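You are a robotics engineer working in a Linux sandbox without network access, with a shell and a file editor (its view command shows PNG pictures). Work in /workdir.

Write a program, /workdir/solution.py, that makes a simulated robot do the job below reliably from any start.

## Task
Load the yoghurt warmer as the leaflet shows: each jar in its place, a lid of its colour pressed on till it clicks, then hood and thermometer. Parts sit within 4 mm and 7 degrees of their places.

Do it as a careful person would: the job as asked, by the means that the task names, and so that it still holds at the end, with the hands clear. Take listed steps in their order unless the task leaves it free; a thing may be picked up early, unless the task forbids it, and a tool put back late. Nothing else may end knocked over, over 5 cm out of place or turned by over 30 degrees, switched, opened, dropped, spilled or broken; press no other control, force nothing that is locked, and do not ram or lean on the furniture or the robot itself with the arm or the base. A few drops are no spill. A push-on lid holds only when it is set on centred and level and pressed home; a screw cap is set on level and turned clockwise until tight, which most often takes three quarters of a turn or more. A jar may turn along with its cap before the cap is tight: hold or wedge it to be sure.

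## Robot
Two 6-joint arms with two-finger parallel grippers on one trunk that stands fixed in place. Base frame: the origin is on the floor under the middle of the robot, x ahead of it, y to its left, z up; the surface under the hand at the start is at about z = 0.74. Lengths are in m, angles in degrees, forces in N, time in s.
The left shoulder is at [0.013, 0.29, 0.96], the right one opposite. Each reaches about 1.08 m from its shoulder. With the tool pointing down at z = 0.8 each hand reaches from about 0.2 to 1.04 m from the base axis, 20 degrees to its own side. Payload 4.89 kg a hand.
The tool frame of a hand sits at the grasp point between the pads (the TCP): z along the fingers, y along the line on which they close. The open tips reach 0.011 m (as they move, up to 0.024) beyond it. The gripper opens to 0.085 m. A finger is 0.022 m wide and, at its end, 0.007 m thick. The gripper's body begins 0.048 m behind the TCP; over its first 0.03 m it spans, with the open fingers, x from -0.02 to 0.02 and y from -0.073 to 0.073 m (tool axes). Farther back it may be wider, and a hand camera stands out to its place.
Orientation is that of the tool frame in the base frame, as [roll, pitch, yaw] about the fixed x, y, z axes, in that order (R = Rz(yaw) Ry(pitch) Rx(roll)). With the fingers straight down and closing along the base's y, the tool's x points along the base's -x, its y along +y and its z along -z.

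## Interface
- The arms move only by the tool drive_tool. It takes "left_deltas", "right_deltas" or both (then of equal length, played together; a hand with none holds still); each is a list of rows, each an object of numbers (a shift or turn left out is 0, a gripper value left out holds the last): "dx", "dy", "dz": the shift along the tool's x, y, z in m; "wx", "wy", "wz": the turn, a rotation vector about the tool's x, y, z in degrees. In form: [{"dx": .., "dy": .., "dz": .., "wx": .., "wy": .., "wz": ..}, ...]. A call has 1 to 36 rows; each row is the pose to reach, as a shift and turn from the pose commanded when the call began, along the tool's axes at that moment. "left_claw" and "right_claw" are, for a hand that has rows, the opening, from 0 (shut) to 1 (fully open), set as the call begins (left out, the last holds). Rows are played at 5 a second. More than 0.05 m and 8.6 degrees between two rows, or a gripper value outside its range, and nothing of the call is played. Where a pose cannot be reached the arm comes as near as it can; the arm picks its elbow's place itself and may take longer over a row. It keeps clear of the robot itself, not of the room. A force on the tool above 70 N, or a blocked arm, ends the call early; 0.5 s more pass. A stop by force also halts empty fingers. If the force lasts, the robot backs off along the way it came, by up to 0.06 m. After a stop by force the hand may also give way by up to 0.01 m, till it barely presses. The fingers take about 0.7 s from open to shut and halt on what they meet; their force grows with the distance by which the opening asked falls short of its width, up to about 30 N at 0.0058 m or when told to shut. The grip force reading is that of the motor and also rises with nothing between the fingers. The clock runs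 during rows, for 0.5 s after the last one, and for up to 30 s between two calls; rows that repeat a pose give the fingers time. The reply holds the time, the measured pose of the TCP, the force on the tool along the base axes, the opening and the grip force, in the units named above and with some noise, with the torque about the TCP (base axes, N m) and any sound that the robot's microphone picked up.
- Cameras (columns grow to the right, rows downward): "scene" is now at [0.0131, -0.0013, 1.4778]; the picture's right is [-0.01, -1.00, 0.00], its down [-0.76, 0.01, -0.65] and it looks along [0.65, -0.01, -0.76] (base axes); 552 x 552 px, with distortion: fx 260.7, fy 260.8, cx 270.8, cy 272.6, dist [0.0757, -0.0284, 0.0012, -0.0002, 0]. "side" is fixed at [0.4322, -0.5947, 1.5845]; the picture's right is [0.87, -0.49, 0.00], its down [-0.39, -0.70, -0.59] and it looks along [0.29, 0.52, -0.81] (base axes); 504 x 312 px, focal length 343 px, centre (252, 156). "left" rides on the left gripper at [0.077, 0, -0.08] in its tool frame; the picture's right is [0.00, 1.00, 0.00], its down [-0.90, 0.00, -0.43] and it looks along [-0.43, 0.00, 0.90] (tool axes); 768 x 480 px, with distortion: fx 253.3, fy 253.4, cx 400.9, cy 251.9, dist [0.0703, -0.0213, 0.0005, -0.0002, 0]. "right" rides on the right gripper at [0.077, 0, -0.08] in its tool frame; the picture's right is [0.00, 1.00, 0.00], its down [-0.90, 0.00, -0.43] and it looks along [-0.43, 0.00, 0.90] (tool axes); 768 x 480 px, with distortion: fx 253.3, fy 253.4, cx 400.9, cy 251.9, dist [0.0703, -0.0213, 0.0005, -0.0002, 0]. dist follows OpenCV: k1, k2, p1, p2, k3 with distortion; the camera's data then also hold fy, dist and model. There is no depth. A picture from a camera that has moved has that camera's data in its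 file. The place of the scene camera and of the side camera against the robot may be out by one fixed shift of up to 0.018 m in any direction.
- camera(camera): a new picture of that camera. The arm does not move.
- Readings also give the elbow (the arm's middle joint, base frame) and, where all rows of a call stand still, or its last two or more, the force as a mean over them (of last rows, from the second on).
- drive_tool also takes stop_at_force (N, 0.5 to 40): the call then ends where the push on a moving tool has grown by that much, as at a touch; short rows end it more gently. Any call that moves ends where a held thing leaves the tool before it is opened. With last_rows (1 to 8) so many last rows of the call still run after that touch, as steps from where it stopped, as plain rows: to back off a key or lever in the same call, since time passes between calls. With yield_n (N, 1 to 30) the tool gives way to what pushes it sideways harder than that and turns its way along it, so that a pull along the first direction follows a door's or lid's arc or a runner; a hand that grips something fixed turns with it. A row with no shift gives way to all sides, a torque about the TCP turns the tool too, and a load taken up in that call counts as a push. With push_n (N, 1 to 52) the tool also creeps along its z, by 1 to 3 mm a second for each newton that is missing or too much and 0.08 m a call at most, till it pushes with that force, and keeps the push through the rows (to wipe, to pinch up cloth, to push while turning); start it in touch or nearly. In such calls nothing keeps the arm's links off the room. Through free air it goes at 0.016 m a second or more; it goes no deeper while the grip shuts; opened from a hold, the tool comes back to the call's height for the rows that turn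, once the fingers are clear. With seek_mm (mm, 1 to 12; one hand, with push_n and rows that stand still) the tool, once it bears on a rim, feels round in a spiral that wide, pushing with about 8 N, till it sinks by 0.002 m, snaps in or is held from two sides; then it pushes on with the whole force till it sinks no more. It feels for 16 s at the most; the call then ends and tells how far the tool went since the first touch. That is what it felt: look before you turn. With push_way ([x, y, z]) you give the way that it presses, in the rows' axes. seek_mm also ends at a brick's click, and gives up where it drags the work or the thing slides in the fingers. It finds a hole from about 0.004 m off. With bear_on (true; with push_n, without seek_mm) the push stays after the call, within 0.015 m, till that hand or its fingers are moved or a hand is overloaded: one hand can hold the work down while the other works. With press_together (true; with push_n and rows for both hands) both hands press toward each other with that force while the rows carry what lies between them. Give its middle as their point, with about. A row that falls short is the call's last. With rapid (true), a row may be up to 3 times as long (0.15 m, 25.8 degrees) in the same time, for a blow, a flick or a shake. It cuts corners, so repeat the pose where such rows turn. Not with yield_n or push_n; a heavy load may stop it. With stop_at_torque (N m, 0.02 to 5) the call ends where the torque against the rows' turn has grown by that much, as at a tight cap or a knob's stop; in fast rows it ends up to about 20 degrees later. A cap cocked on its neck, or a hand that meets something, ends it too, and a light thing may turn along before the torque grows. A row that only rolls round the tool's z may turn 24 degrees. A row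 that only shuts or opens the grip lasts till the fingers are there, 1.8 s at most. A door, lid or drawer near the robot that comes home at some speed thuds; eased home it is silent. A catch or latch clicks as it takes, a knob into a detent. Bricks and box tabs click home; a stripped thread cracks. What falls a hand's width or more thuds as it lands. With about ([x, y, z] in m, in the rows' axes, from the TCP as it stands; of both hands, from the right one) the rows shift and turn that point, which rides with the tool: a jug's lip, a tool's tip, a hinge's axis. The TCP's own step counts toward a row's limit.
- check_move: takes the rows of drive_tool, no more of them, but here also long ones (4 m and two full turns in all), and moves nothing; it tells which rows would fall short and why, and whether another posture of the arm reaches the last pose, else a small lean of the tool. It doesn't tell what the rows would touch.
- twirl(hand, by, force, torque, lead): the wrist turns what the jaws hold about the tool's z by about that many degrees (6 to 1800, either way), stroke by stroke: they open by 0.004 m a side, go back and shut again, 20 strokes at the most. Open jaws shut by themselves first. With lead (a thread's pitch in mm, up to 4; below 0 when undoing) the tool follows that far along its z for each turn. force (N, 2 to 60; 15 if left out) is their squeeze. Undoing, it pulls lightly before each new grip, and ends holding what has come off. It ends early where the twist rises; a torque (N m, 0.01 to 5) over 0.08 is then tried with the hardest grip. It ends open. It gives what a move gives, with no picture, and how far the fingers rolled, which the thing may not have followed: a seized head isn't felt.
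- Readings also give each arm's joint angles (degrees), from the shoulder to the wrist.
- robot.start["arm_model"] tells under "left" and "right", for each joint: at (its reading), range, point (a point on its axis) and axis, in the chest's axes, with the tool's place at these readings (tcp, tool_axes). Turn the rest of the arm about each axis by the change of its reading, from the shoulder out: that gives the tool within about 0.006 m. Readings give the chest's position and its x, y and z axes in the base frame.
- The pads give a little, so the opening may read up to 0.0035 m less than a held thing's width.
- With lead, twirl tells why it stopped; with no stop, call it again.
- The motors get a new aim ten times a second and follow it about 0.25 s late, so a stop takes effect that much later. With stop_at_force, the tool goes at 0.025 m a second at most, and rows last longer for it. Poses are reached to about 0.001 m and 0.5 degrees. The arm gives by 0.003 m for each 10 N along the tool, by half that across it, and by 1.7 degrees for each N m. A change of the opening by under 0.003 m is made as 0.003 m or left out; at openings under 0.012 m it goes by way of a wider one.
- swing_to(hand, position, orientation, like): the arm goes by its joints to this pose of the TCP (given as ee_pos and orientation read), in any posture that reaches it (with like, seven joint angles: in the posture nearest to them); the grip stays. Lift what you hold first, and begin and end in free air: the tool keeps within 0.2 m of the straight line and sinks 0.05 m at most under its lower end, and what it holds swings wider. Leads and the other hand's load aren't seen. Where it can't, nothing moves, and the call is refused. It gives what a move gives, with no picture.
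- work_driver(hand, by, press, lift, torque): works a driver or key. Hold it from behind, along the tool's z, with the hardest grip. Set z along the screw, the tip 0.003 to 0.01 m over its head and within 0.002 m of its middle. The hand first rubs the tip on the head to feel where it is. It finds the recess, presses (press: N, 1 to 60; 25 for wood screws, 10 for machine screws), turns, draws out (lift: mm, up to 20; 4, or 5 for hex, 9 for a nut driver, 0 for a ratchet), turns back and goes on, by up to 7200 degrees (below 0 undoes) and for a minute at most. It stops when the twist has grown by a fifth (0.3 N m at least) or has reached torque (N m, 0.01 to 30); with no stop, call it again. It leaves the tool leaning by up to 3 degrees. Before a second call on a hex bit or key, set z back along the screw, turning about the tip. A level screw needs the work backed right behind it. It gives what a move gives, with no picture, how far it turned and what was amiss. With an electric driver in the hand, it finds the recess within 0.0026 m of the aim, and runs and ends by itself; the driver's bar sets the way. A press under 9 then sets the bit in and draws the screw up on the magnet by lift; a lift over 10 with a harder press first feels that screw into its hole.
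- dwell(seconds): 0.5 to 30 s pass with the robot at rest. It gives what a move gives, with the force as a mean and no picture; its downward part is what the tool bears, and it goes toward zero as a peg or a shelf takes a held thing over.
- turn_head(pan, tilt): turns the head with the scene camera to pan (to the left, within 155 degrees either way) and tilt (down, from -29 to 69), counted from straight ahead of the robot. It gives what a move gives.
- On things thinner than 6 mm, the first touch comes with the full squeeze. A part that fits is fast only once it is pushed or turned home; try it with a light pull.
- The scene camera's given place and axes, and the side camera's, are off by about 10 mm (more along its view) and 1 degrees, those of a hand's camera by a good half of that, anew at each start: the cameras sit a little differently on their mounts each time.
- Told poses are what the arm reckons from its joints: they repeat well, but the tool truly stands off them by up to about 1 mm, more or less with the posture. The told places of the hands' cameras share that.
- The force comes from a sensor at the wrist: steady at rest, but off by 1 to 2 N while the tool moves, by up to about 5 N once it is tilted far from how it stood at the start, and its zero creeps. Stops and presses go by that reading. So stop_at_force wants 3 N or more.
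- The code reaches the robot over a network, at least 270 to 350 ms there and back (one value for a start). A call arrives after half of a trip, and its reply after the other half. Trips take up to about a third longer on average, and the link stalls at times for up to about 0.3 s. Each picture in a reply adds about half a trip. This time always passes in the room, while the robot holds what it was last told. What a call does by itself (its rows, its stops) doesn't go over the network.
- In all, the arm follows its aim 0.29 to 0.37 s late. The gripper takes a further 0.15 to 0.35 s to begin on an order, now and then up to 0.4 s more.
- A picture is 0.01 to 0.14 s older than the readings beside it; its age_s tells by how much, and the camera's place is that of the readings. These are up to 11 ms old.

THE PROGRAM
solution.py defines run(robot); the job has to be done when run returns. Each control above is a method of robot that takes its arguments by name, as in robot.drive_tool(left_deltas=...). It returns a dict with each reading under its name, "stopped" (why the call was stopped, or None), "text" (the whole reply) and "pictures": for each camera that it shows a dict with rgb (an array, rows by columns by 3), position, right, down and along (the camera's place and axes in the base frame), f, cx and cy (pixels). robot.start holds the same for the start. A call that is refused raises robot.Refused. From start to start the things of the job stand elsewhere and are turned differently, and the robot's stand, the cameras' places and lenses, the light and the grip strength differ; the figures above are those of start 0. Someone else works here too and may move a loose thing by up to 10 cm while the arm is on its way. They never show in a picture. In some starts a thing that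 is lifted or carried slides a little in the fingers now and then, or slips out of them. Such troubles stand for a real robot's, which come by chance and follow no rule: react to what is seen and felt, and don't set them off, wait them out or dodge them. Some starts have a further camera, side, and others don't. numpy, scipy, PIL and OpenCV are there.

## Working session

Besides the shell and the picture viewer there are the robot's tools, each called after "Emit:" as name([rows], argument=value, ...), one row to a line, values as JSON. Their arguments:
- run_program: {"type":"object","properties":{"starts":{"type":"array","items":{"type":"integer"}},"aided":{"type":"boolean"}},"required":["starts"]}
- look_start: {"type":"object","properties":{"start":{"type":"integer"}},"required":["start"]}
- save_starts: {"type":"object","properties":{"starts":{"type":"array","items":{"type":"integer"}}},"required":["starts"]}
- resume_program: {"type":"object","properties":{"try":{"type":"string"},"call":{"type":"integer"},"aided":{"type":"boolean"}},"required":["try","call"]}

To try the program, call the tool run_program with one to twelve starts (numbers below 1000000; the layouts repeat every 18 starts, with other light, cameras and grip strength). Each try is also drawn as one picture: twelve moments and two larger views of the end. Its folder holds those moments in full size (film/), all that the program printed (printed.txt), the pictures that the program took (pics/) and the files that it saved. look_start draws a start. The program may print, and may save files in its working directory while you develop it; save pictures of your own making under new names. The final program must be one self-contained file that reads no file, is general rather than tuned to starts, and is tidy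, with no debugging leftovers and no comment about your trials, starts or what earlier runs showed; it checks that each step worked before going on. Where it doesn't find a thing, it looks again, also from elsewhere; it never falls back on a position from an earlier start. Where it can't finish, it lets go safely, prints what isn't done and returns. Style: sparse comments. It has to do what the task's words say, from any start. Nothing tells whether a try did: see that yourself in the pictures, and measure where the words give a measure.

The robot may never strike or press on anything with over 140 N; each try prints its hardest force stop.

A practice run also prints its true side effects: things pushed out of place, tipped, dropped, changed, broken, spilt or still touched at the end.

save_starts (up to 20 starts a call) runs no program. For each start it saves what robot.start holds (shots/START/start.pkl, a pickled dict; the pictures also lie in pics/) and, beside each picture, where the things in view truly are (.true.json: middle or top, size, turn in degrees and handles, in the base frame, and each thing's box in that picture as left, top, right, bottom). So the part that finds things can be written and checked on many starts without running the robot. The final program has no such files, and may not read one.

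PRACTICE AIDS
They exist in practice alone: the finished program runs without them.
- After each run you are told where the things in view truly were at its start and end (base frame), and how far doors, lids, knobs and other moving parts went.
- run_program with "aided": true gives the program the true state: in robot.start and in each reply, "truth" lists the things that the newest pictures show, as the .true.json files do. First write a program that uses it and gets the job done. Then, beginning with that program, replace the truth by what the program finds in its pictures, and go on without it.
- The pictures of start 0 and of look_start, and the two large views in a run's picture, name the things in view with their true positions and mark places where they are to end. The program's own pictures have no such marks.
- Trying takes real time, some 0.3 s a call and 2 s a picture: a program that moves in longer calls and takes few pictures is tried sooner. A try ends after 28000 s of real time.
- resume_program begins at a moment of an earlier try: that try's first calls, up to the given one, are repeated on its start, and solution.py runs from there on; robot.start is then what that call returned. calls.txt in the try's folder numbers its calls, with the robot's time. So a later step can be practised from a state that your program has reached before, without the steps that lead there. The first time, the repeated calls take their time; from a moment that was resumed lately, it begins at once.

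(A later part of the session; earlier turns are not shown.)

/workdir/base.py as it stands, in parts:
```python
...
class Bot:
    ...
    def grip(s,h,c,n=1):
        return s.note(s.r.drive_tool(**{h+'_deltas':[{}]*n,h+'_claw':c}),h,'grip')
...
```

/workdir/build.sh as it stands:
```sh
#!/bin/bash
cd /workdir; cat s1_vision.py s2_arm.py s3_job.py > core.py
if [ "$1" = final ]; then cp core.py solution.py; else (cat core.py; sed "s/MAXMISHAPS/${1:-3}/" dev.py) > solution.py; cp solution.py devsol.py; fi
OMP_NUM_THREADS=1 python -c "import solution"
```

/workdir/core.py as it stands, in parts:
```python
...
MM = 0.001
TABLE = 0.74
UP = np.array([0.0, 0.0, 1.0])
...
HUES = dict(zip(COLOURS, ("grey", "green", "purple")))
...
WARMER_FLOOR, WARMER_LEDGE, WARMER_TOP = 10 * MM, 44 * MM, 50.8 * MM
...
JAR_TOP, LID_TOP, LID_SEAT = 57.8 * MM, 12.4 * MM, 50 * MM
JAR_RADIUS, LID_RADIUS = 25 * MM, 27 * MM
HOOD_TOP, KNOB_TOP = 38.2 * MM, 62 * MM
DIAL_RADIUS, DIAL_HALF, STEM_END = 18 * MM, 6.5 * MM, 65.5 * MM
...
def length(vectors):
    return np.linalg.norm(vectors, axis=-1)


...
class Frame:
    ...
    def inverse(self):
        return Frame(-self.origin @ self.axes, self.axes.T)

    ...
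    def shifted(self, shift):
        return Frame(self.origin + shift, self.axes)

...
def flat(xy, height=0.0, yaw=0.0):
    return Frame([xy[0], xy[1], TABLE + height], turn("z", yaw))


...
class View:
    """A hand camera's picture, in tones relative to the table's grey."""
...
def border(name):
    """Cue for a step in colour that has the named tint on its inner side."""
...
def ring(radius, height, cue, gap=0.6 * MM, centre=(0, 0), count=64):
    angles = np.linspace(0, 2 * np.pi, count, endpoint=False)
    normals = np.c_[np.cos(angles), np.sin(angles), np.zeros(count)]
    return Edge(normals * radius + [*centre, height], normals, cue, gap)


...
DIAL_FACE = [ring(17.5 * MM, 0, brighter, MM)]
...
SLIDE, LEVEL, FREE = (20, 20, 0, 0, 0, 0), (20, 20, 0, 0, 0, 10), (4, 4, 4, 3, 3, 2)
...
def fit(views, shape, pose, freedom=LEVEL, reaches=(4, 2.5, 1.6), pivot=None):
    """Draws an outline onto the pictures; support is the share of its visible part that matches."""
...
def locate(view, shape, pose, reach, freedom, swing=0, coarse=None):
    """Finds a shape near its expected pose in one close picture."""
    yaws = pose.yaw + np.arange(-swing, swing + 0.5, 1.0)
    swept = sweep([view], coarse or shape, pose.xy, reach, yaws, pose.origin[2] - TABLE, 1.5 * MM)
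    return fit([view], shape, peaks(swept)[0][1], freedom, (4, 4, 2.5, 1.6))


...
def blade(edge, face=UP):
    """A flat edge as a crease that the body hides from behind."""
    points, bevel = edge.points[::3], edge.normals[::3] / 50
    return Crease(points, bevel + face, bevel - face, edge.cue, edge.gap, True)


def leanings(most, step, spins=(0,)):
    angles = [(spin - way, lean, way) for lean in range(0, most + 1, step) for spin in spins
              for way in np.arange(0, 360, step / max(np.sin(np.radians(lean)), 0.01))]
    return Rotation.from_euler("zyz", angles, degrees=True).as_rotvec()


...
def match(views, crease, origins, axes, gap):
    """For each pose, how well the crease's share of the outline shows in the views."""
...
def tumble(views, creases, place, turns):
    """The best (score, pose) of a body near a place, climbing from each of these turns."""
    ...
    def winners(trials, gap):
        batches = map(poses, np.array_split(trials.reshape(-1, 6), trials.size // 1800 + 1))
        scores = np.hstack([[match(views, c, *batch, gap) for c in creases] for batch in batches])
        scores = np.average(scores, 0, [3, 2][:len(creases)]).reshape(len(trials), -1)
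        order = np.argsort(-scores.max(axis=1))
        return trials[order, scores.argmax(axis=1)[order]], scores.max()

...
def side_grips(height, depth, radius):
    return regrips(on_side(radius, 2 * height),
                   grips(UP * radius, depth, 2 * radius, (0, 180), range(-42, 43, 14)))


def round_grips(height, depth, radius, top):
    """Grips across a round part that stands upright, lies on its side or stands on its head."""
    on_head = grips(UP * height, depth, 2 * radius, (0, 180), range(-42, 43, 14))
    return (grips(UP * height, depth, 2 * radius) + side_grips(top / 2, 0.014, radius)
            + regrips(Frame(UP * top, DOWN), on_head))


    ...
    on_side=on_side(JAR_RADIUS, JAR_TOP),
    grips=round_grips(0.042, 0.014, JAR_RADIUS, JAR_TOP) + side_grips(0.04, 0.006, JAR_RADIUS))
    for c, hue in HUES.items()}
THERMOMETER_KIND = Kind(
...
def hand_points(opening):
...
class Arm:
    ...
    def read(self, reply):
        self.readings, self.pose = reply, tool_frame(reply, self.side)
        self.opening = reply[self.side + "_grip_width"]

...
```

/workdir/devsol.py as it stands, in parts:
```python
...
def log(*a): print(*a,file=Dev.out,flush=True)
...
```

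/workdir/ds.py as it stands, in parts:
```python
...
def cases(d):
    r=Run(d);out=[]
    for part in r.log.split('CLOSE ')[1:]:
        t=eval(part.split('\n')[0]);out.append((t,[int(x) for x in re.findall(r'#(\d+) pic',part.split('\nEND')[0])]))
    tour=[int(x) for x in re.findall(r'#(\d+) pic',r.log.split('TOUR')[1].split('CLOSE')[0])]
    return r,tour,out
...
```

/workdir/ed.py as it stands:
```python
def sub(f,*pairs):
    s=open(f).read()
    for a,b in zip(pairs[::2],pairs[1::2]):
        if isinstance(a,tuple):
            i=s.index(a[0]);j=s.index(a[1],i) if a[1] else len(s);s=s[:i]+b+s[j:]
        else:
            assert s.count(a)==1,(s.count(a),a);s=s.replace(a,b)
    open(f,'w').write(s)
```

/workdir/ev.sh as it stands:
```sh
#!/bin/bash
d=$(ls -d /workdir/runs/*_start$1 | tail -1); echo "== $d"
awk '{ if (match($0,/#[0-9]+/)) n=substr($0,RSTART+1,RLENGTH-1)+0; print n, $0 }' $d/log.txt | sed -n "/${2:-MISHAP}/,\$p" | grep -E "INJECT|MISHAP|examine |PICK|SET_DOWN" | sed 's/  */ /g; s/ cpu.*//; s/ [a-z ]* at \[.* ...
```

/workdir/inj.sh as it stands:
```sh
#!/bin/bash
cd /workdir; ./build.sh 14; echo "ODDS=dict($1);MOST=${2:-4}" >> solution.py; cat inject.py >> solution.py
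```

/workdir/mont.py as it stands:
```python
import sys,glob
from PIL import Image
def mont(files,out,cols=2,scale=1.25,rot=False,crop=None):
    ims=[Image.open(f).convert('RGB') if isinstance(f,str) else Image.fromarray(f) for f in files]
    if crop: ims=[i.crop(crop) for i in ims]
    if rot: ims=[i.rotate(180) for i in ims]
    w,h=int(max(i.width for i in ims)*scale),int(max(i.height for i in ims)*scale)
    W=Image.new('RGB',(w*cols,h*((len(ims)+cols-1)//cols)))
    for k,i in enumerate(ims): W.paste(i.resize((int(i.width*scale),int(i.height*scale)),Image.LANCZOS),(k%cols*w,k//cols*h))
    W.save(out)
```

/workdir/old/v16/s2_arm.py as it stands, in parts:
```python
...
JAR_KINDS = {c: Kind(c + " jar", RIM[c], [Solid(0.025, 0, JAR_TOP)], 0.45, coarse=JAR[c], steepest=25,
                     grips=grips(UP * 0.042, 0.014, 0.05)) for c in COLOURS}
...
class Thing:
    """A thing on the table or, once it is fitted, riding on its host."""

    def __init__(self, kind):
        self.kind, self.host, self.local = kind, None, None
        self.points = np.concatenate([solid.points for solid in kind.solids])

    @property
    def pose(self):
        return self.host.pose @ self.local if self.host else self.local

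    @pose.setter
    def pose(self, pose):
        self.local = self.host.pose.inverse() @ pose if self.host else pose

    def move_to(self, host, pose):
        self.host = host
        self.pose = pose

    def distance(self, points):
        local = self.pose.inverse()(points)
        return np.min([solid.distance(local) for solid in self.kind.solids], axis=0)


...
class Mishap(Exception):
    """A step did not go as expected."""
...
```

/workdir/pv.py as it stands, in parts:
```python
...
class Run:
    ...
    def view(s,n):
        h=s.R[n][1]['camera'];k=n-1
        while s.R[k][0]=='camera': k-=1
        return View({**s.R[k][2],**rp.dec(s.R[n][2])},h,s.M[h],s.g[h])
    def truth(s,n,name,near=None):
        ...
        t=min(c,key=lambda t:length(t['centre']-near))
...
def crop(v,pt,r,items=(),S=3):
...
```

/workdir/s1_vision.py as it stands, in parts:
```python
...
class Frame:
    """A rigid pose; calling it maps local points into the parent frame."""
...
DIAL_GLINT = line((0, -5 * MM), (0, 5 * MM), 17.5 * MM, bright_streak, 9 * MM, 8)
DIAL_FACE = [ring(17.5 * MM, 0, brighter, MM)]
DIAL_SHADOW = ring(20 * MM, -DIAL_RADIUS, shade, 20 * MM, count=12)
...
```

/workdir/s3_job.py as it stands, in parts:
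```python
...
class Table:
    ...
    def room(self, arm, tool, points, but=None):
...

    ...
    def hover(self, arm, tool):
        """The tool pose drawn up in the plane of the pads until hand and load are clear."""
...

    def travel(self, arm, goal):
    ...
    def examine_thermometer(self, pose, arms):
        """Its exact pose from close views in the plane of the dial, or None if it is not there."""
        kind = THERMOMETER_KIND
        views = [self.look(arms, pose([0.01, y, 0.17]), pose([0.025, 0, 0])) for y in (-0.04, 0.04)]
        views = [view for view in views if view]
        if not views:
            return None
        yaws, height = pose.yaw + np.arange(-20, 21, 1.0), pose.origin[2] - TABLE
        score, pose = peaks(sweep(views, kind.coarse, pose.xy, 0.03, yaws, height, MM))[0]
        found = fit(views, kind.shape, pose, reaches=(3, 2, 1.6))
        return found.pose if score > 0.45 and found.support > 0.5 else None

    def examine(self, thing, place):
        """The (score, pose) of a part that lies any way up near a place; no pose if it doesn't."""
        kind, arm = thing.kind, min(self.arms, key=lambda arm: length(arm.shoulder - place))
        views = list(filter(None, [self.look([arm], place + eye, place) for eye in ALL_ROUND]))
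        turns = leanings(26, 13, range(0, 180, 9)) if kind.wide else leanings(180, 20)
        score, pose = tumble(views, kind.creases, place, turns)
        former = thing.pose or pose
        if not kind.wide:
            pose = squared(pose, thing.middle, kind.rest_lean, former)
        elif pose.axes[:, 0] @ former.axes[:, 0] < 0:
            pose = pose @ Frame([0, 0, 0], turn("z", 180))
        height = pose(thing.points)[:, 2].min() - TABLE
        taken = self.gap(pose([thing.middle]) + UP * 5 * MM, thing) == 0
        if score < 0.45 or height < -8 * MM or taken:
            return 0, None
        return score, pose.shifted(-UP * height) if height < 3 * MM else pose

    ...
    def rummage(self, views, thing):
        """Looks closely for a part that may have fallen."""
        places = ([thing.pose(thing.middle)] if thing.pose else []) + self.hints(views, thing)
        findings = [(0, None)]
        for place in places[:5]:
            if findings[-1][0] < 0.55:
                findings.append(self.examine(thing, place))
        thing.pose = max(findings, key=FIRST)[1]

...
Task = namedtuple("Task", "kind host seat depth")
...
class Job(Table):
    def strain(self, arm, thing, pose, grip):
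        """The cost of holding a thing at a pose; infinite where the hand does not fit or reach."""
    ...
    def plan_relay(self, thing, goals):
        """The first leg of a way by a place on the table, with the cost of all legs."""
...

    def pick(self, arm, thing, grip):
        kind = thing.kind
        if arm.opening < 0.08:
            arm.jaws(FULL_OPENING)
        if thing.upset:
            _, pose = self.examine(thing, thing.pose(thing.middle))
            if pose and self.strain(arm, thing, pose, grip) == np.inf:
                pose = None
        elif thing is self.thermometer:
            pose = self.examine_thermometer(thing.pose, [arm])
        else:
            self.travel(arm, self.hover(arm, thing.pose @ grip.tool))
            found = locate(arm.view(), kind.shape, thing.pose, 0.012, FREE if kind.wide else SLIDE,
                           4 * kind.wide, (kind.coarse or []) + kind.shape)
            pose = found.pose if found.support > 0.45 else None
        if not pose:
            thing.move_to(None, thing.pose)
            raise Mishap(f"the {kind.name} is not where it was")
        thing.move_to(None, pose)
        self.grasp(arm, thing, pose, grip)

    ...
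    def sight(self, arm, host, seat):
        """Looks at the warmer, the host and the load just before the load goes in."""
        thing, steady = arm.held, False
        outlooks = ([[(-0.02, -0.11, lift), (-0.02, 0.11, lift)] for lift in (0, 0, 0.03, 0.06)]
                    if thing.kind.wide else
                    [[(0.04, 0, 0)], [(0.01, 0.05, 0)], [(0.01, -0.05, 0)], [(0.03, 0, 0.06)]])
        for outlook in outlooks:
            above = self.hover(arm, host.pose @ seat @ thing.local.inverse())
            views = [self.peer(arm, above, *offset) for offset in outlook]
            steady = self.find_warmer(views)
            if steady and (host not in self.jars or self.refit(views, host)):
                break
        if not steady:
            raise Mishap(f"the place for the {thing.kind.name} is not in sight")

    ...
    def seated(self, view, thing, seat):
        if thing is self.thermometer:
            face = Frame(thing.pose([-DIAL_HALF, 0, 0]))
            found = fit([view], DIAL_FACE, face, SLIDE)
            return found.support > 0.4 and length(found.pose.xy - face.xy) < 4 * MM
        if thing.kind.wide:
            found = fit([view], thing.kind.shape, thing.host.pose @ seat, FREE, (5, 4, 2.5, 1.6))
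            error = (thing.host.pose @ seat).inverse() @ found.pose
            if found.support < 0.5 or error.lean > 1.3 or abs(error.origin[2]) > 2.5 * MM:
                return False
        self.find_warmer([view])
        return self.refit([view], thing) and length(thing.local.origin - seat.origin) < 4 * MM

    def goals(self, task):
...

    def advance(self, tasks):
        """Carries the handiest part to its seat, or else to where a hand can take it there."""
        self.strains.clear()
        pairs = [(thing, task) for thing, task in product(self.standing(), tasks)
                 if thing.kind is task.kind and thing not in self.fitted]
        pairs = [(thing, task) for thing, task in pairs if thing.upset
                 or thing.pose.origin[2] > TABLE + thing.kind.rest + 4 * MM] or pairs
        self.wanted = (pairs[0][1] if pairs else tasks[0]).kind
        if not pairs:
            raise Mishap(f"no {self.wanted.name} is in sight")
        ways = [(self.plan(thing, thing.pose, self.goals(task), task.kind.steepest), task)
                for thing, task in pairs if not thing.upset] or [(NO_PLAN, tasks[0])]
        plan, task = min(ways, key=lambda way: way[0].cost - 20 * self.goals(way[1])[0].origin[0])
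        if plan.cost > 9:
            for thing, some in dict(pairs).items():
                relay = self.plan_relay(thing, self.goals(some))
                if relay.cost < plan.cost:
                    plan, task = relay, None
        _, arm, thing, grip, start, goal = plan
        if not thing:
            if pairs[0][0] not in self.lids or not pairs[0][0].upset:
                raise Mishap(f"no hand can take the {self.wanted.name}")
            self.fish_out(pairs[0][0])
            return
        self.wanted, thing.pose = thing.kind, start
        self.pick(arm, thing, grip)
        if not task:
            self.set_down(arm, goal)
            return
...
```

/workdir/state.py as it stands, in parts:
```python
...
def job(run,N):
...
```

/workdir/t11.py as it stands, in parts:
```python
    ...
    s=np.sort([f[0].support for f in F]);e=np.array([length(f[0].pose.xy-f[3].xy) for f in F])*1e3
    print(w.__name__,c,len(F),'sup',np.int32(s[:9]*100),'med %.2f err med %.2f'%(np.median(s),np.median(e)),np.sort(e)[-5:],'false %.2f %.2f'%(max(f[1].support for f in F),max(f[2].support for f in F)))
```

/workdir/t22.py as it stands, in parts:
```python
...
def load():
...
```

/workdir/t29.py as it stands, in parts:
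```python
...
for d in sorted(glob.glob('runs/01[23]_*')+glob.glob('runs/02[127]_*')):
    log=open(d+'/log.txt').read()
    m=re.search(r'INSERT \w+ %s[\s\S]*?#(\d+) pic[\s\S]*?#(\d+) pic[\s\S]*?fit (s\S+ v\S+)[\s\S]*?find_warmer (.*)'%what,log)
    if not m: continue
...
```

View /workdir/v/a.png

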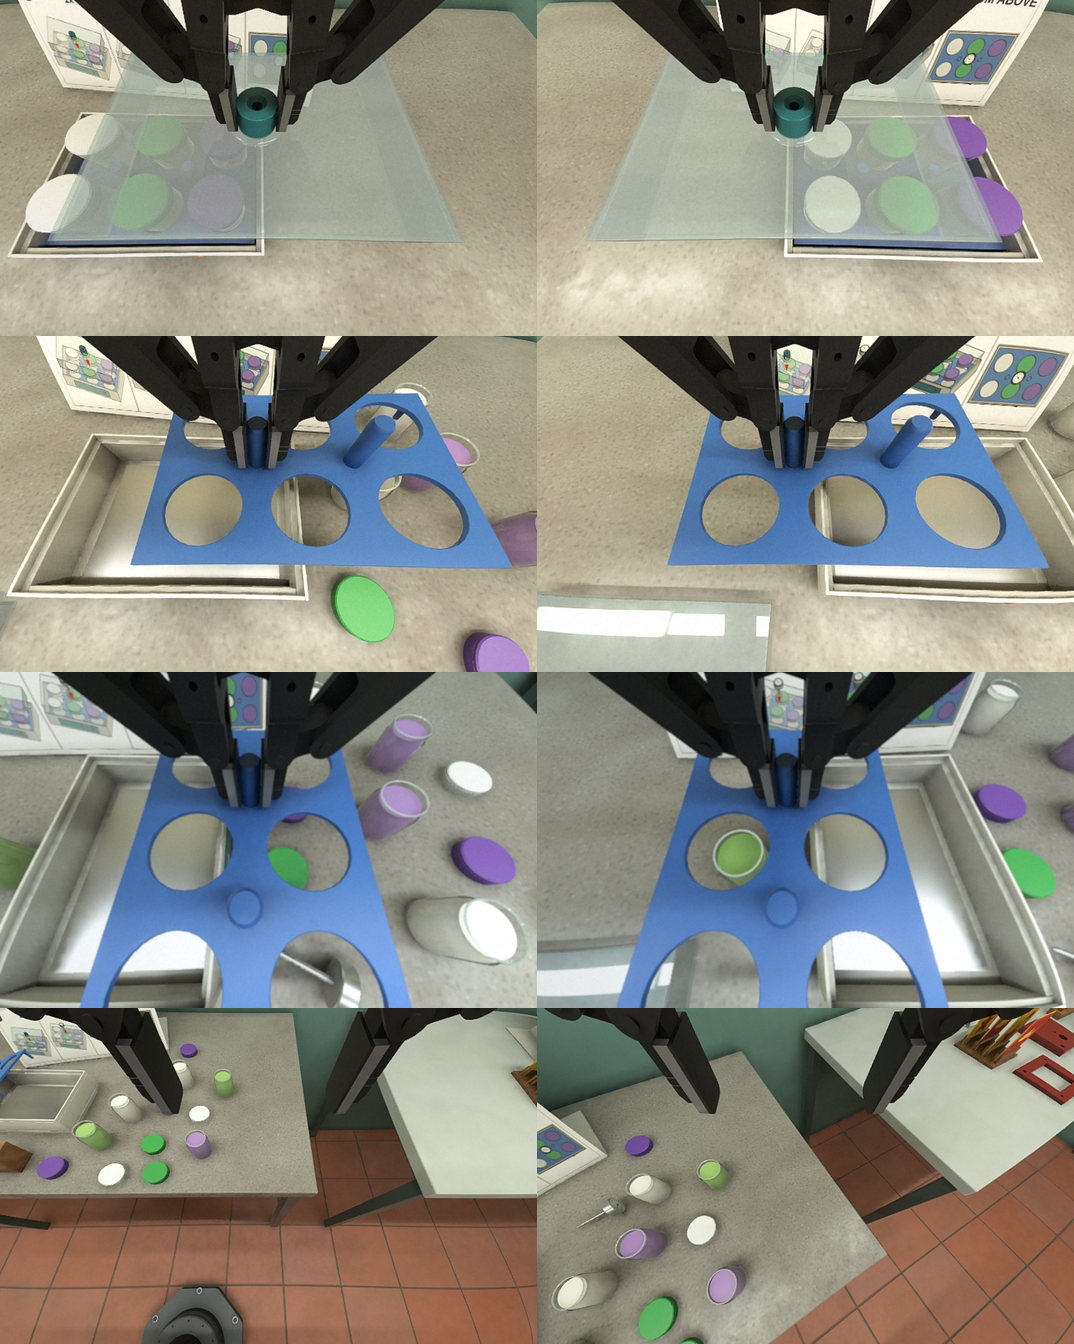

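```bash
cd /workdir && cat > e5.py <<'E'
from ed import sub
sub('s3_job.py',('        outlooks = ([[(-0.02','        for outlook in outlooks'),
'''        if thing.kind.wide:
            ahead = max(0.095 - thing.local(thing.points)[:, 0].max(), -0.03)
            outlooks = [[(ahead + more, aside, lift) for aside in (-0.11, 0.11)]
                        for more, lift in ((0, 0), (0.01, 0), (-0.02, 0), (0.05, 0.04))]
        else:
            outlooks = [[(0.04, 0, 0)], [(0.01, 0.05, 0)], [(0.01, -0.05, 0)], [(0.03, 0, 0.06)]]
''','        findings = [(0, None)]\n','        findings = [(0, thing.pose)]\n',
('''        if thing.upset:
            _, pose = self.examine''','''        if not pose:
            thing.move_to(None, thing.pose)'''),
'''        pose = None if thing.upset else self.close_up(arm, thing, grip)
        if not pose and thing.astray:
            _, pose = self.examine(thing, thing.pose(thing.middle))
            if pose and self.strain(arm, thing, pose, grip) == np.inf:
                pose = None
''','''    def pick(self, arm, thing, grip):
        kind = thing.kind
''','''    def close_up(self, arm, thing, grip):
        """The exact pose of a part that lies level, or None if it is not there."""
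        kind = thing.kind
        if thing is self.thermometer:
            return self.examine_thermometer(thing.pose, [arm])
        self.travel(arm, self.hover(arm, thing.pose @ grip.tool))
        found = locate(arm.view(), kind.shape, thing.pose, 0.012, FREE if kind.wide else SLIDE,
                       4 * kind.wide, (kind.coarse or []) + kind.shape)
        return found.pose if found.support > 0.45 else None

    def pick(self, arm, thing, grip):
''','raise Mishap(f"the {kind.name} is not where it was")','raise Mishap(f"the {thing.kind.name} is not where it was")',
'''        pairs = [(thing, task) for thing, task in pairs if thing.upset
                 or thing.pose.origin[2] > TABLE + thing.kind.rest + 4 * MM] or pairs
''','''        pairs = [(thing, task) for thing, task in pairs if thing.astray] or pairs
''','or not pairs[0][0].upset','or not pairs[0][0].upset')
sub('s2_arm.py','''    @property
    def middle(self)''','''    @property
    def astray(self):
        return self.upset or self.pose.origin[2] > TABLE + self.kind.rest + 4 * MM

    @property
    def middle(self)''','''    grips=round_grips(0.042, 0.014, JAR_RADIUS, JAR_TOP) + side_grips(0.04, 0.006, JAR_RADIUS))
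''','''    grips=(round_grips(0.042, 0.014, JAR_RADIUS, JAR_TOP)
           + side_grips(0.04, 0.006, JAR_RADIUS) + side_grips(0.012, 0.006, JAR_RADIUS)))
''')
E
python e5.py; ./build.sh 8; cat > t28.py <<'E'
from pv import *
T=[]
for d,last,c,name,p in (('027_start2',124,'green','pandan',[.769,.073,.785]),('021_start0',None,'purple','taro',[.735,-.258,.769]),('021_start1',None,'purple','taro',[.56,.14,.78])):
    r=Run(d)
    last=last or int(re.search(r'#(\d+) pic \w+\n  examine 0',r.log).group(1))
    ns=[n for n in r.pics if n<=last][-5:]
    V=[r.view(n) for n in ns];k=JAR_KINDS[c]
    _,t=r.truth(ns[0],name,np.array(p))
    s,P=tumble(V,k.creases,np.array(t['centre']),leanings(180,20))
    print(t['centre'],t['tilt'],s,P(UP*JAR_TOP/2)*1e3,np.degrees(np.arccos(P.axes[2,2])))
    sh=[ring(.025,0,None,count=32),ring(.02145,JAR_TOP,None,count=32)]
    T+=[crop(v,t['centre'],75,[(sh,P)] if i%2==0 else [],S=2) for i,v in enumerate(V)]
mont(T,'v/a.png',cols=5,scale=1,rot=True)
E
OMP_NUM_THREADS=1 python t28.py
```

```text
[0.769, 0.073, 0.785] 148 0.45707565881010137 [770.1  71.7 783.2] 151.73359739126244
[0.735, -0.257, 0.769] 180 0.44916984143710703 [ 736.3 -260.3  769.7] 171.44434787382176
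[0.557, 0.141, 0.785] 133 0.5206341406831948 [557.1 141.2 784.1] 137.31344584389865
```

View /workdir/v/a.png

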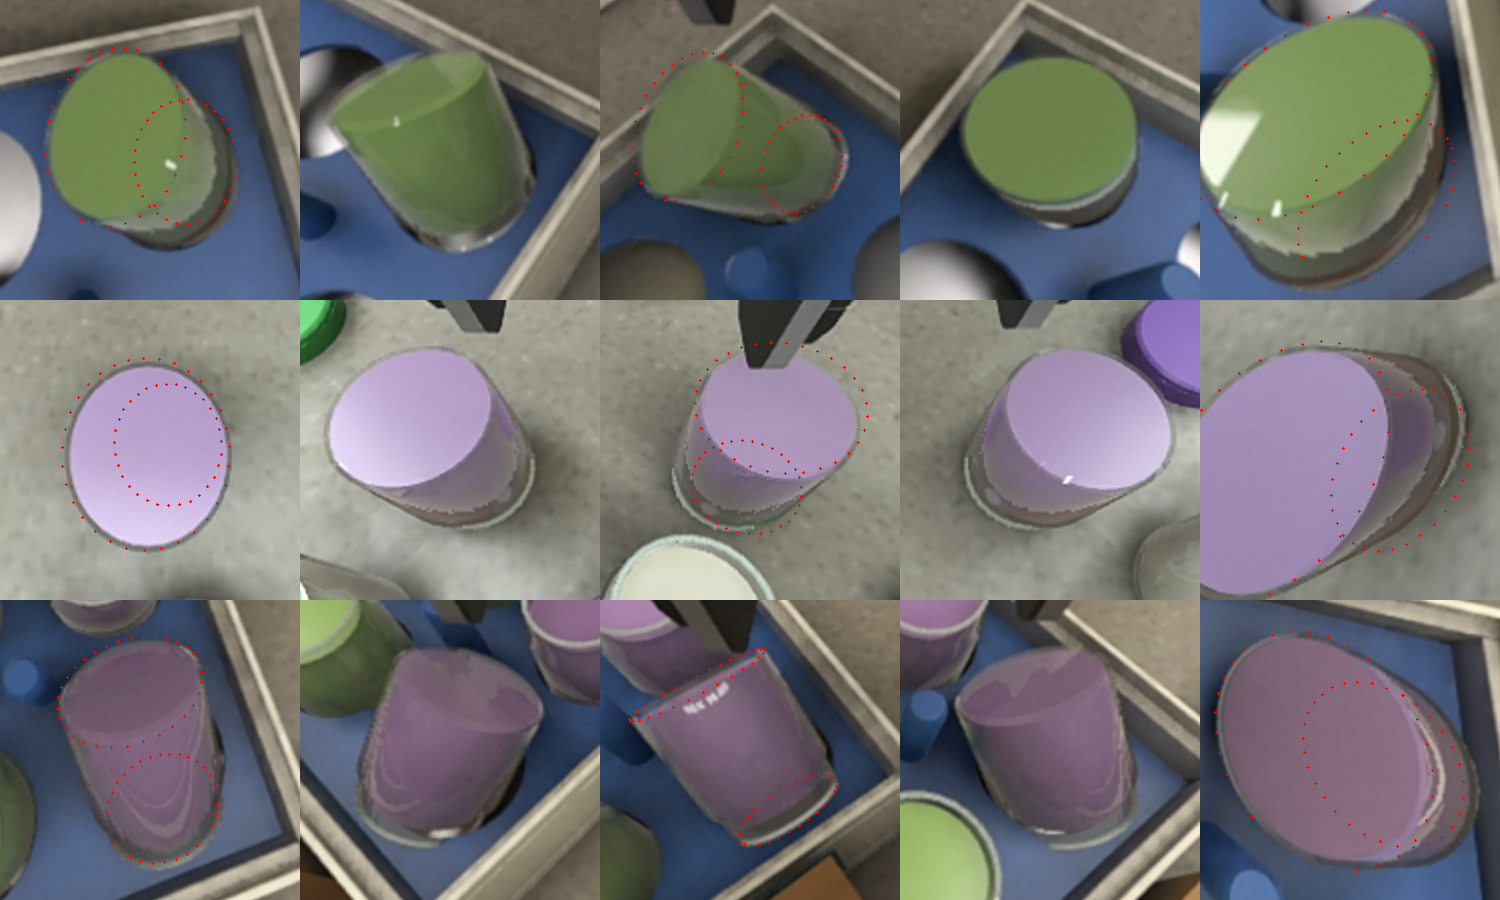

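```bash
cd /workdir && cat ds.py; cat t23.py | head -30
```

```text
from pv import *
def cases(d):
    r=Run(d);out=[]
    for part in r.log.split('CLOSE ')[1:]:
        t=eval(part.split('\n')[0]);out.append((t,[int(x) for x in re.findall(r'#(\d+) pic',part.split('\nEND')[0])]))
    tour=[int(x) for x in re.findall(r'#(\d+) pic',r.log.split('TOUR')[1].split('CLOSE')[0])]
    return r,tour,out
if __name__=='__main__':
  ims=[]
  for d in ('017_start40','018_start37'):
    r,tour,C=cases(d);print(re.findall('MISHAP.*|NOPLAN.*',r.log))
    for t,ns in C:
        print(t['name'],t['centre'],t['tilt'],len(ns));ims.append(crop(r.view(ns[1]),t['centre'],62,S=2))
  mont(ims,'v/a.png',cols=8,scale=.78,rot=True)
from t22 import *
D=load()
def colour(t,V):
    tones=np.concatenate([v.sample((np.array(t['centre'])+NEAR/4)[None]) for v in V]);return max(COLOURS,key=lambda c:np.nanmean(tint(HUES[c],tones))-.3*(c=='white'))
rng=np.random.default_rng(0)
if sys.argv[1]=='jar':
  for r,lo,hi,gap in ((23.5,0,46,2.5),(22.6,1,46,2.5),(22,1.5,45,2),(24,0,45,1.5)):
    out=[]
    for t,V in D:
        if t['name'][-3:]!='jar': continue
        c=colour(t,V);p=np.array(t['centre'])
        K=[drum(r*MM,lo*MM,hi*MM,border(HUES[c]),gap*MM),blade(RIM[c][0])]
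        s,P=tumble(V,K,NEAR[length(NEAR)<.01]+p+rng.uniform(-.004,.004,3),ANY)
        out.append('%.2f %.1f %d'%(s,length(P(UP*.029)-p)*1e3,np.degrees(np.arccos(P.axes[2,2]))-t['tilt']))
    print(r,lo,hi,gap,' | '.join(out),flush=True)
else:
  for t,V in D[::2]:
    c=colour(t,V);p=np.array(t['centre']);k=t['name'].split()[-1];out=[]
    if k in 'rack hood': continue
    for k2,c2,off in [('lid' if k!='lid' else 'jar',c,[0,0,0]),('lid','white',[.07,0,0]),('jar','white',[0,.07,0]),('thermometer','white',[0,-.07,0])]:
        s,P=tumble(V,creases(k2,c2),NEAR[::2]+p+off,ANY);out.append('%s %s %.2f %s'%(c2,k2[:4],s,np.int32(P(UP*.006)*1e3)))
    print(c,k,t['tilt'],' | '.join(out),flush=True)
```

```bash
cd /workdir && sed -i 's/np.average(scores, 0, \[3, 2\]\[:len(creases)\])/np.average(scores, 0, [3, 2, 1][:len(creases)])/' s1_vision.py && ./build.sh 8 && cat > t30.py <<'E'
from ds import *
import core
N={'plain':'white','pandan':'green','taro':'purple'}
def data():
    for d in ('017_start40','018_start37'):
        r,_,C=cases(d)
        for t,ns in C:
            if t['name'].endswith('jar'): yield t,[r.view(n) for n in ns]
    for d,last,name,p in (('027_start2',124,'pandan',[.769,.073,.785]),('021_start0',None,'taro',[.735,-.258,.769]),('021_start1',None,'taro',[.56,.14,.78]),('021_start2',259,'plain',[.76,.06,.78]),('021_start2',249,'plain',[.61,-.29,.77])):
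        r=Run(d);last=last or int(re.search(r'#(\d+) pic \w+\n  examine 0',r.log).group(1));ns=[n for n in r.pics if n<=last][-5:]
        yield r.truth(ns[0],name,np.array(p))[1],[r.view(n) for n in ns]
for t,V in data():
    c=N[t['name'].split()[0]];p=np.array(t['centre']);out=[]
    base=JAR_KINDS[c].creases
    for K in (base,base+[blade(ring(23.2*MM,0,border(HUES[c]),count=96),-UP)],base+[blade(ring(22.6*MM,MM,border(HUES[c]),1.8*MM,count=96),-UP)]):
        s,P=tumble(V,K,p+[.008,-.006,.004],leanings(180,20))
        out.append('%.2f %.1f %d'%(s,length(P(UP*.029)-p)*1e3,np.degrees(np.arccos(P.axes[2,2]))-t['tilt']))
    print(c,t['tilt'],' | '.join(out),flush=True)
E
OMP_NUM_THREADS=1 python t30.py
```

```text
white 55 0.69 0.6 0 | 0.62 0.9 0 | 0.62 1.0 0
white 0 0.74 0.6 0 | 0.66 0.6 0 | 0.66 0.6 1
green 0 0.86 0.8 1 | 0.76 0.6 1 | 0.76 0.7 1
purple 90 0.52 1.5 0 | 0.47 3.8 -2 | 0.48 3.0 0
white 47 0.76 1.0 0 | 0.67 1.8 0 | 0.67 1.4 0
white 0 0.75 0.6 0 | 0.67 0.7 0 | 0.67 0.7 0
purple 90 0.53 1.6 0 | 0.49 1.3 0 | 0.49 2.2 1
green 90 0.64 1.5 0 | 0.57 1.5 0 | 0.57 1.4 0
purple 0 0.73 0.4 0 | 0.65 0.2 0 | 0.65 0.2 0
green 148 0.46 2.5 4 | 0.48 3.1 1 | 0.50 1.6 2
purple 180 0.45 4.6 -11 | 0.47 3.4 -6 | 0.48 3.1 -6
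purple 133 0.52 1.3 4 | 0.49 1.7 4 | 0.53 1.1 4
white 49 0.72 2.1 0 | 0.64 2.1 0 | 0.64 2.3 0
white 0 0.60 1.3 1 | 0.54 1.3 1 | 0.54 1.3 1
```

```bash
cd /workdir && sed -i 's/np.average(scores, 0, \[3, 2, 1\]\[:len(creases)\])/np.average(scores, 0, [3, 2][:len(creases)])/' s1_vision.py && sed -i 's/if score < 0.45 or height/if score < 0.42 or height/' s3_job.py && ./build.sh 8 && cat > t26.py <<'E'
from state import *
import sys,time
np.set_printoptions(precision=3,suppress=True)
for run,call in (('027_start2',164),('021_start2',259),('021_start3',204)):
    j=job(run,call)
    t=[t for t in j.jars if t.pose and t.upset][0]
    t0=time.time()
    p=j.plan_relay(t,j.goals(Task(t.kind,j.rack,Frame([0,.037,0]),0)))
    print(run,p.cost,time.time()-t0)
    if p.arm:
        tool=p.start@p.grip.tool
        print(p.grip.anchor,p.grip.depth,tool.lean,j.room(p.arm,tool,tool(hand_points(.056)),t),p.goal.lean)
E
OMP_NUM_THREADS=1 python t26.py 2>&1 | grep -v Setback
```

```text
state after call 164
027_start2 15.161905455899 4.518723487854004
[0.    0.    0.012] 0.006 34.10460787474965 0.004458252618566182 89.99999999999999
021_start2 9.946784842421735 4.1184539794921875
[0.   0.   0.04] 0.006 0.5738778526964106 0.002776507999187946 0.0
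021_start3 10.091620265208604 4.502002000808716
[0.   0.   0.04] 0.006 15.971836992690884 0.0038990242699079238 0.0
```

```bash
cd /workdir && cat > margins.py <<'E'
"""margins.py BATCH... : lowest supports per context"""
import sys,glob,re,collections
M=collections.defaultdict(list)
for b in sys.argv[1:]:
  for d in sorted(glob.glob('runs/%s_*'%b)):
    L=open(d+'/log.txt').read().split('\n');ctx='';what='';n=0
    for i,l in enumerate(L):
        m=re.search(r'#(\d+)',l)
        if m: n=m.group(1)
        m=re.match(r'([A-Z_]{4,}) (?:left |right )?([a-z]+ (?:jar|lid)|[a-z]+)?',l)
        if m and m.group(1) not in('MISHAP','INJECT'): ctx=m.group(1);what=m.group(2) or ''
        m=re.match(r' +fit s(\S+) v(\S+)',l)
        if m:
            nx=L[i+1].split()[0] if L[i+1].strip() else ''
            w=what if ctx=='PICK' or nx=='refit' else what.split()[-1] if what else ''
            if nx=='refit': w=re.match(r' +refit \w+ ([a-z ]+)',L[i+1]).group(1)
            if nx not in('refit','find_warmer','examine_thermometer'): nx=''
            M[(ctx[:7],nx[:9],w.strip())].append((float(m.group(1)),'%s:%s'%(d[6:].replace('_start','/'),n)))
for k in sorted(M):
    v=sorted(M[k]);print(' '.join(k),len(v),'med %.2f'%v[len(v)//2][0],' '.join('%.2f(%s)'%x for x in v[:3]))
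E
python margins.py 013 016 021 022 027
```

```text
 examine_t  26 med 0.78 0.53(16/36:48) 0.56(21/1:48) 0.61(13/15:46)
CONFIRM  hood 16 med 0.93 0.83(13/11:312) 0.87(21/0:725) 0.89(16/41:380)
CONFIRM  jar 134 med 0.91 0.53(27/11:78) 0.55(21/2:187) 0.56(13/11:94)
CONFIRM  rack 33 med 0.82 0.37(22/7:66) 0.68(21/0:72) 0.68(21/0:74)
CONFIRM  thermometer 30 med 0.42 0.30(16/40:331) 0.31(21/0:994) 0.33(13/13:354)
CONFIRM find_warm hood 16 med 1.00 0.83(13/11:312) 0.97(21/1:442) 0.99(16/41:380)
CONFIRM find_warm rack 25 med 0.74 0.52(27/8:65) 0.55(22/7:122) 0.58(16/39:63)
CONFIRM refit green jar 45 med 1.00 0.82(27/11:93) 0.85(13/13:115) 0.85(13/15:111)
CONFIRM refit hood 16 med 0.93 0.72(13/11:312) 0.79(16/37:303) 0.86(16/36:299)
CONFIRM refit purple jar 44 med 0.98 0.76(27/11:124) 0.80(21/1:130) 0.82(22/7:152)
CONFIRM refit rack 159 med 0.62 0.02(13/11:158) 0.02(13/15:207) 0.02(16/40:157)
CONFIRM refit white jar 45 med 0.80 0.29(13/16:233) 0.50(16/36:158) 0.58(21/1:146)
INSERT  hood 20 med 0.48 0.33(16/37:291) 0.33(27/9:858) 0.34(16/41:298)
INSERT  jar 133 med 0.92 0.58(21/0:413) 0.64(27/11:72) 0.65(16/39:87)
INSERT  lid 118 med 1.00 0.68(21/0:497) 0.72(16/39:202) 0.73(13/17:188)
INSERT find_warm hood 21 med 0.25 0.04(27/9:570) 0.04(27/9:795) 0.05(27/9:791)
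INSERT find_warm rack 30 med 0.78 0.38(21/0:59) 0.42(16/38:57) 0.57(27/2:57)
INSERT find_warm thermometer 16 med 0.94 0.81(16/36:312) 0.88(27/8:617) 0.89(16/40:324)
INSERT refit green jar 36 med 1.00 0.80(13/13:212) 0.93(16/41:251) 0.98(27/8:253)
INSERT refit purple jar 43 med 0.99 0.00(21/0:517) 0.05(16/36:187) 0.74(27/8:553)
INSERT refit rack 271 med 0.50 0.00(13/11:306) 0.00(13/16:427) 0.00(13/16:465)
INSERT refit white jar 39 med 0.98 0.26(16/41:272) 0.74(16/41:274) 0.85(13/11:284)
PICK  green jar 50 med 1.00 0.27(16/38:66) 1.00(13/11:113) 1.00(13/11:65)
PICK  green lid 50 med 0.97 0.30(16/38:318) 0.30(16/38:352) 0.30(16/38:386)
PICK  hood 23 med 0.93 0.81(21/0:672) 0.83(13/11:297) 0.89(27/9:624)
PICK  purple jar 50 med 1.00 0.15(27/9:82) 0.99(27/8:143) 1.00(13/11:128)
PICK  purple lid 48 med 0.98 0.89(16/40:241) 0.91(13/17:201) 0.91(27/9:452)
PICK  rack 30 med 0.93 0.65(22/7:107) 0.79(21/0:110) 0.86(13/17:48)
PICK  white jar 52 med 0.88 0.22(13/16:186) 0.26(13/15:158) 0.54(27/11:65)
PICK  white lid 52 med 0.98 0.36(27/11:355) 0.36(27/11:465) 0.36(27/11:643)
PICK examine_t thermometer 30 med 0.84 0.56(16/36:303) 0.67(16/37:324) 0.68(13/11:316)
SURVEY  cpu 89 med 0.58 0.44(21/3:179) 0.45(27/8:303) 0.46(21/0:181)
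SURVEY examine_t cpu 112 med 0.72 0.06(21/0:882) 0.08(21/0:778) 0.08(21/0:788)
SURVEY find_warm cpu 14 med 0.48 0.34(13/10:122) 0.34(13/10:218) 0.35(13/10:154)
SURVEY refit rack 89 med 0.09 0.03(16/39:374) 0.03(16/39:406) 0.03(27/8:402)
```

```bash
cd /workdir && cat > t31.py <<'E'
from pv import *
import glob,pickle
D=[]
for d in sorted(glob.glob('runs/01[36]_*')+glob.glob('runs/02[127]_*')):
    log=open(d+'/log.txt').read()
    m=re.search(r'CONFIRM \w+ thermometer([\s\S]*)',log)
    if not m: continue
    r=Run(d[5:]);ns=[int(x) for x in re.findall(r'#(\d+) pic',m.group(1))]
    f=re.findall(r'fit s(\S+)',m.group(1))
    v=r.view(ns[0]);xy=v.camera.origin[:2]+[.04,0]
    P=locate(v,DIAL_FACE,flat(xy,WARMER_LEDGE+KNOB_TOP+2*DIAL_HALF),.012,SLIDE).pose
    print(d[5:],f,end='; ')
    D+=[(r.view(n),P) for n in ns]
pickle.dump([(dict(pictures={'left':v.picture},left_ee_pos=v.tool.origin,left_orientation=Rotation.from_matrix(v.tool.axes).as_euler('xyz',degrees=True),left_grip_width=v.opening),np.r_[(v.told.inverse()@v.camera).origin,np.radians((v.told.inverse()@v.camera).rotation)],v.grey,P.origin) for v,P in D],open('/tmp/dial.pkl','wb'))
mont([crop(v,P.origin,45,[(DIAL_FACE,P)] if i%3==0 else [],S=2) for i,(v,P) in enumerate(D[:24])],'v/a.png',cols=8,scale=1,rot=True)
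E
OMP_NUM_THREADS=1 python t31.py
```

```text
013_start11 ['0.39', '0.67']; 013_start13 ['0.33', '0.44']; 013_start15 ['0.36', '0.39', '0.50']; 013_start16 ['0.38', '0.66']; 016_start36 ['0.38', '0.83']; 016_start37 ['0.36', '0.64']; 016_start40 ['0.30', '0.52']; 016_start41 ['0.36', '0.45']; 021_start0 ['0.31', '0.38', '0.58']; 021_start1 ['0.39', '0.70']; 022_start4 ['0.42']; 022_start7 ['0.39', '0.58']; 027_start10 ['0.48']; 027_start3 ['0.52']; 027_start8 ['0.38', '0.52']; 027_start9 ['0.42']; 
```

View /workdir/v/a.png

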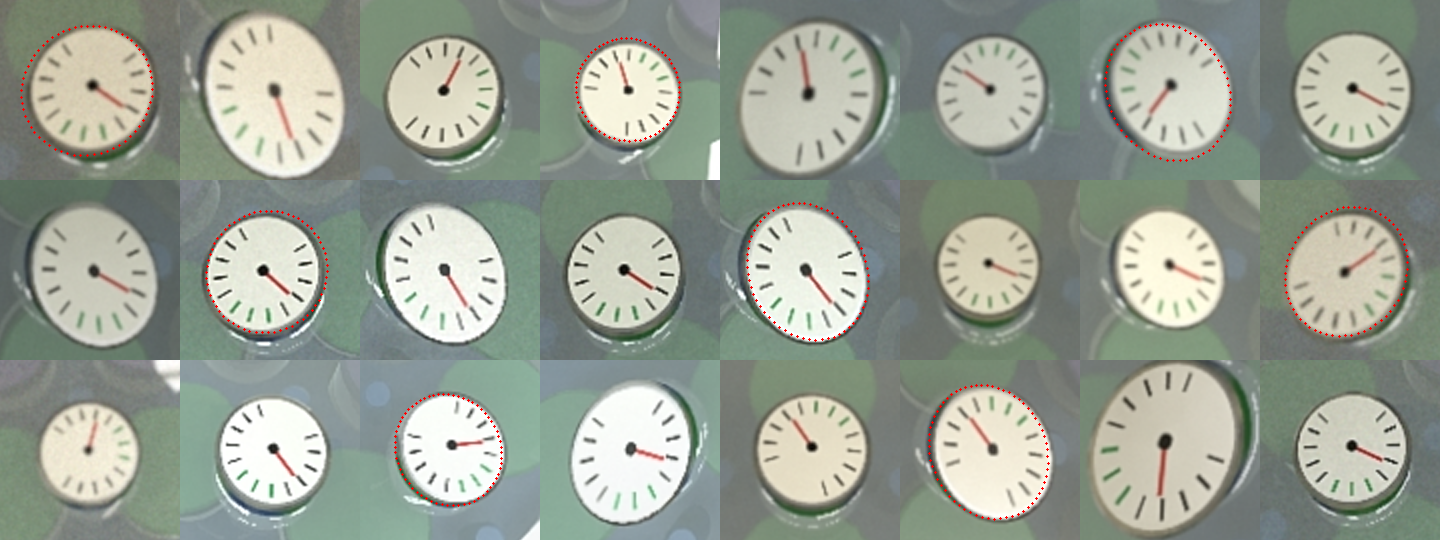

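```bash
cd /workdir && cat > t32.py <<'E'
from pv import *
import pickle
D=[(View(a,'left',m,g),Frame(o)) for a,m,g,o in pickle.load(open('/tmp/dial.pkl','rb'))]
for R in (16.2,16.5,16.8):
    S=[fit([v],[ring(R*MM,0,brighter,MM)],P.shifted([.001,-.001,0]),SLIDE).support for v,P in D]
    print(R,np.round(100*np.percentile(S,[0,10,50,100])))
E
OMP_NUM_THREADS=1 python t32.py; for d in runs/0{13,16,21,22,27}_*; do grep -m1 -B32 "spot None thermometer" $d/log.txt | grep -A30 -m1 "cal " | grep "peaks\|fit" | sed 's/ *~peaks //; s/ *fit \(s[0-9.]*\).*/\1/; s/0\././g' | tr -d '[] ' | tr '\n' ' '; echo ${d:6}; done
```

```text
16.2 [ 36.  47.  85. 100.]
16.5 [ 55.  58.  98. 100.]
16.8 [ 48.  59.  75. 100.]
.55 .36 .67 .79 .51 .77 .85 .83 .75 .84 .81 .75 .78 .78 .67 .67 .73 .32,.24,.21,.0,.0 .66 s.75 13_start10
.57 .31 .63 .8 .54 .79 .84 .82 .78 .84 .8 .78 .81 .8 .73 .77 .69 .42,.25,.23,.21,.21 .76 s.65 13_start11
.62 .49 .69 .81 .52 .86 .86 .84 .84 .84 .82 .82 .78 .8 .79 .7 .78 .51,.37,.24,.22,.22 .82 s.66 13_start13
.59 .42 .64 .78 .52 .83 .86 .84 .82 .86 .83 .8 .8 .78 .72 .71 .76 .35,.22,.21,.21,.21 .66 s.61 13_start15
.64 .42 .67 .75 .47 .85 .86 .84 .84 .85 .83 .81 .79 .78 .65 .76 .78 .38,.29,.27,.26,.26 .71 s.67 13_start16
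.63 .48 .69 .74 .52 .86 .85 .85 .84 .84 .83 .79 .8 .78 .74 .79 .62 .63,.35,.24,.24,.24 .8 s.84 13_start17
.59 .46 .72 .8 .52 .83 .86 .83 .83 .83 .82 .8 .81 .8 .73 .74 .76 .58,.33,.3,.29,.27 .81 s.53 16_start36
.72 .51 .7 .81 .51 .85 .86 .83 .85 .82 .81 .82 .81 .78 .8 .77 .71 .53,.33,.23,.22,.22 .78 s.92 16_start37
.66 .37 .69 .81 .53 .83 .86 .83 .8 .82 .81 .78 .76 .75 .76 .71 .63 .6,.32,.0,.0,.0 .83 s.81 16_start38
.63 .34 .69 .76 .52 .83 .85 .82 .81 .85 .78 .76 .78 .76 .75 .78 .75 .63,.38,.28,.26,.25 .79 s.80 16_start39
.63 .45 .66 .79 .49 .84 .86 .84 .84 .85 .82 .83 .79 .78 .76 .72 .78 .55,.36,.28,.24,.24 .79 s.94 16_start40
.58 .35 .69 .82 .52 .83 .86 .84 .8 .84 .81 .81 .78 .78 .8 .71 .67 .57,.35,.28,.27,.25 .74 s.78 16_start41
.58 .33 .66 .79 .47 .82 .86 .83 .76 .84 .82 .77 .78 .79 .7 .72 .73 .6,.35,.26,.25,.25 .84 s.80 21_start0
.71 .45 .69 .79 .52 .85 .86 .83 .85 .83 .8 .82 .81 .79 .81 .77 .72 .54,.32,.26,.24,.23 .76 s.56 21_start1
.69 .39 .67 .81 .52 .86 .86 .83 .85 .81 .81 .83 .79 .78 .81 .72 .67 .63,.32,.2,.2,.0 .83 s.86 21_start2
.63 .31 .67 .74 .44 .85 .85 .81 .8 .85 .78 .78 .79 .78 .78 .78 .77 .64,.38,.28,.25,.24 .78 s.64 21_start3
.62 .44 .68 .8 .5 .84 .86 .84 .83 .85 .83 .82 .79 .78 .76 .73 .77 .5,.31,.28,.28,.27 .78 s.92 22_start4
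.62 .39 .69 .82 .47 .84 .86 .84 .82 .85 .81 .8 .76 .78 .79 .7 .66 .63,.4,.26,.26,.25 .77 s.75 22_start5
.52 .45 .66 .69 .54 .85 .84 .84 .84 .83 .83 .81 .79 .79 .58 .76 .65 .39,.27,.26,.24,.24 .76 s.62 22_start6
.73 .33 .68 .81 .51 .83 .84 .83 .79 .81 .81 .8 .77 .8 .78 .76 .79 .64,.37,.24,.22,.22 .75 s.81 22_start7
.56 .36 .66 .79 .5 .76 .85 .83 .75 .84 .81 .75 .78 .78 .67 .68 .72 .33,.24,.0,.0,.0 .68 s.78 27_start10
.57 .31 .63 .8 .54 .79 .84 .83 .78 .84 .8 .78 .81 .8 .72 .77 .7 .42,.25,.24,.21,.21 .76 s.73 27_start11
.7 .39 .68 .81 .52 .86 .86 .84 .85 .82 .81 .82 .78 .78 .81 .73 .68 .6,.32,.21,.2,.0 .83 s.62 27_start2
.63 .29 .68 .74 .44 .84 .85 .81 .79 .85 .79 .78 .79 .77 .77 .78 .77 .64,.37,.29,.24,.24 .78 s.69 27_start3
.7 .38 .69 .81 .51 .84 .85 .82 .83 .85 .8 .8 .83 .81 .78 .81 .78 .66,.45,.23,.22,.22 .8 s.83 27_start8
.71 .39 .7 .79 .52 .82 .84 .85 .81 .82 .84 .81 .78 .79 .8 .78 .76 .65,.37,.23,.22,.21 .8 s.78 27_start9
```

```bash
cd /workdir && cat > e5.py <<'E'
from ed import sub
sub('s3_job.py','score > 0.45 and found.support > 0.5','score > 0.55 and found.support > 0.4','if not pose and thing.astray:','if not pose and (thing.astray or thing.kind in self.doubtful):')
sub('s1_vision.py','DIAL_FACE = [ring(17.5 * MM','DIAL_FACE = [ring(16.5 * MM')
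E
python e5.py; ./inj.sh "rack=.25,jar=.5,lid=.4,hood=.7,thermometer=.5" 5
```

```text
(no output)
```

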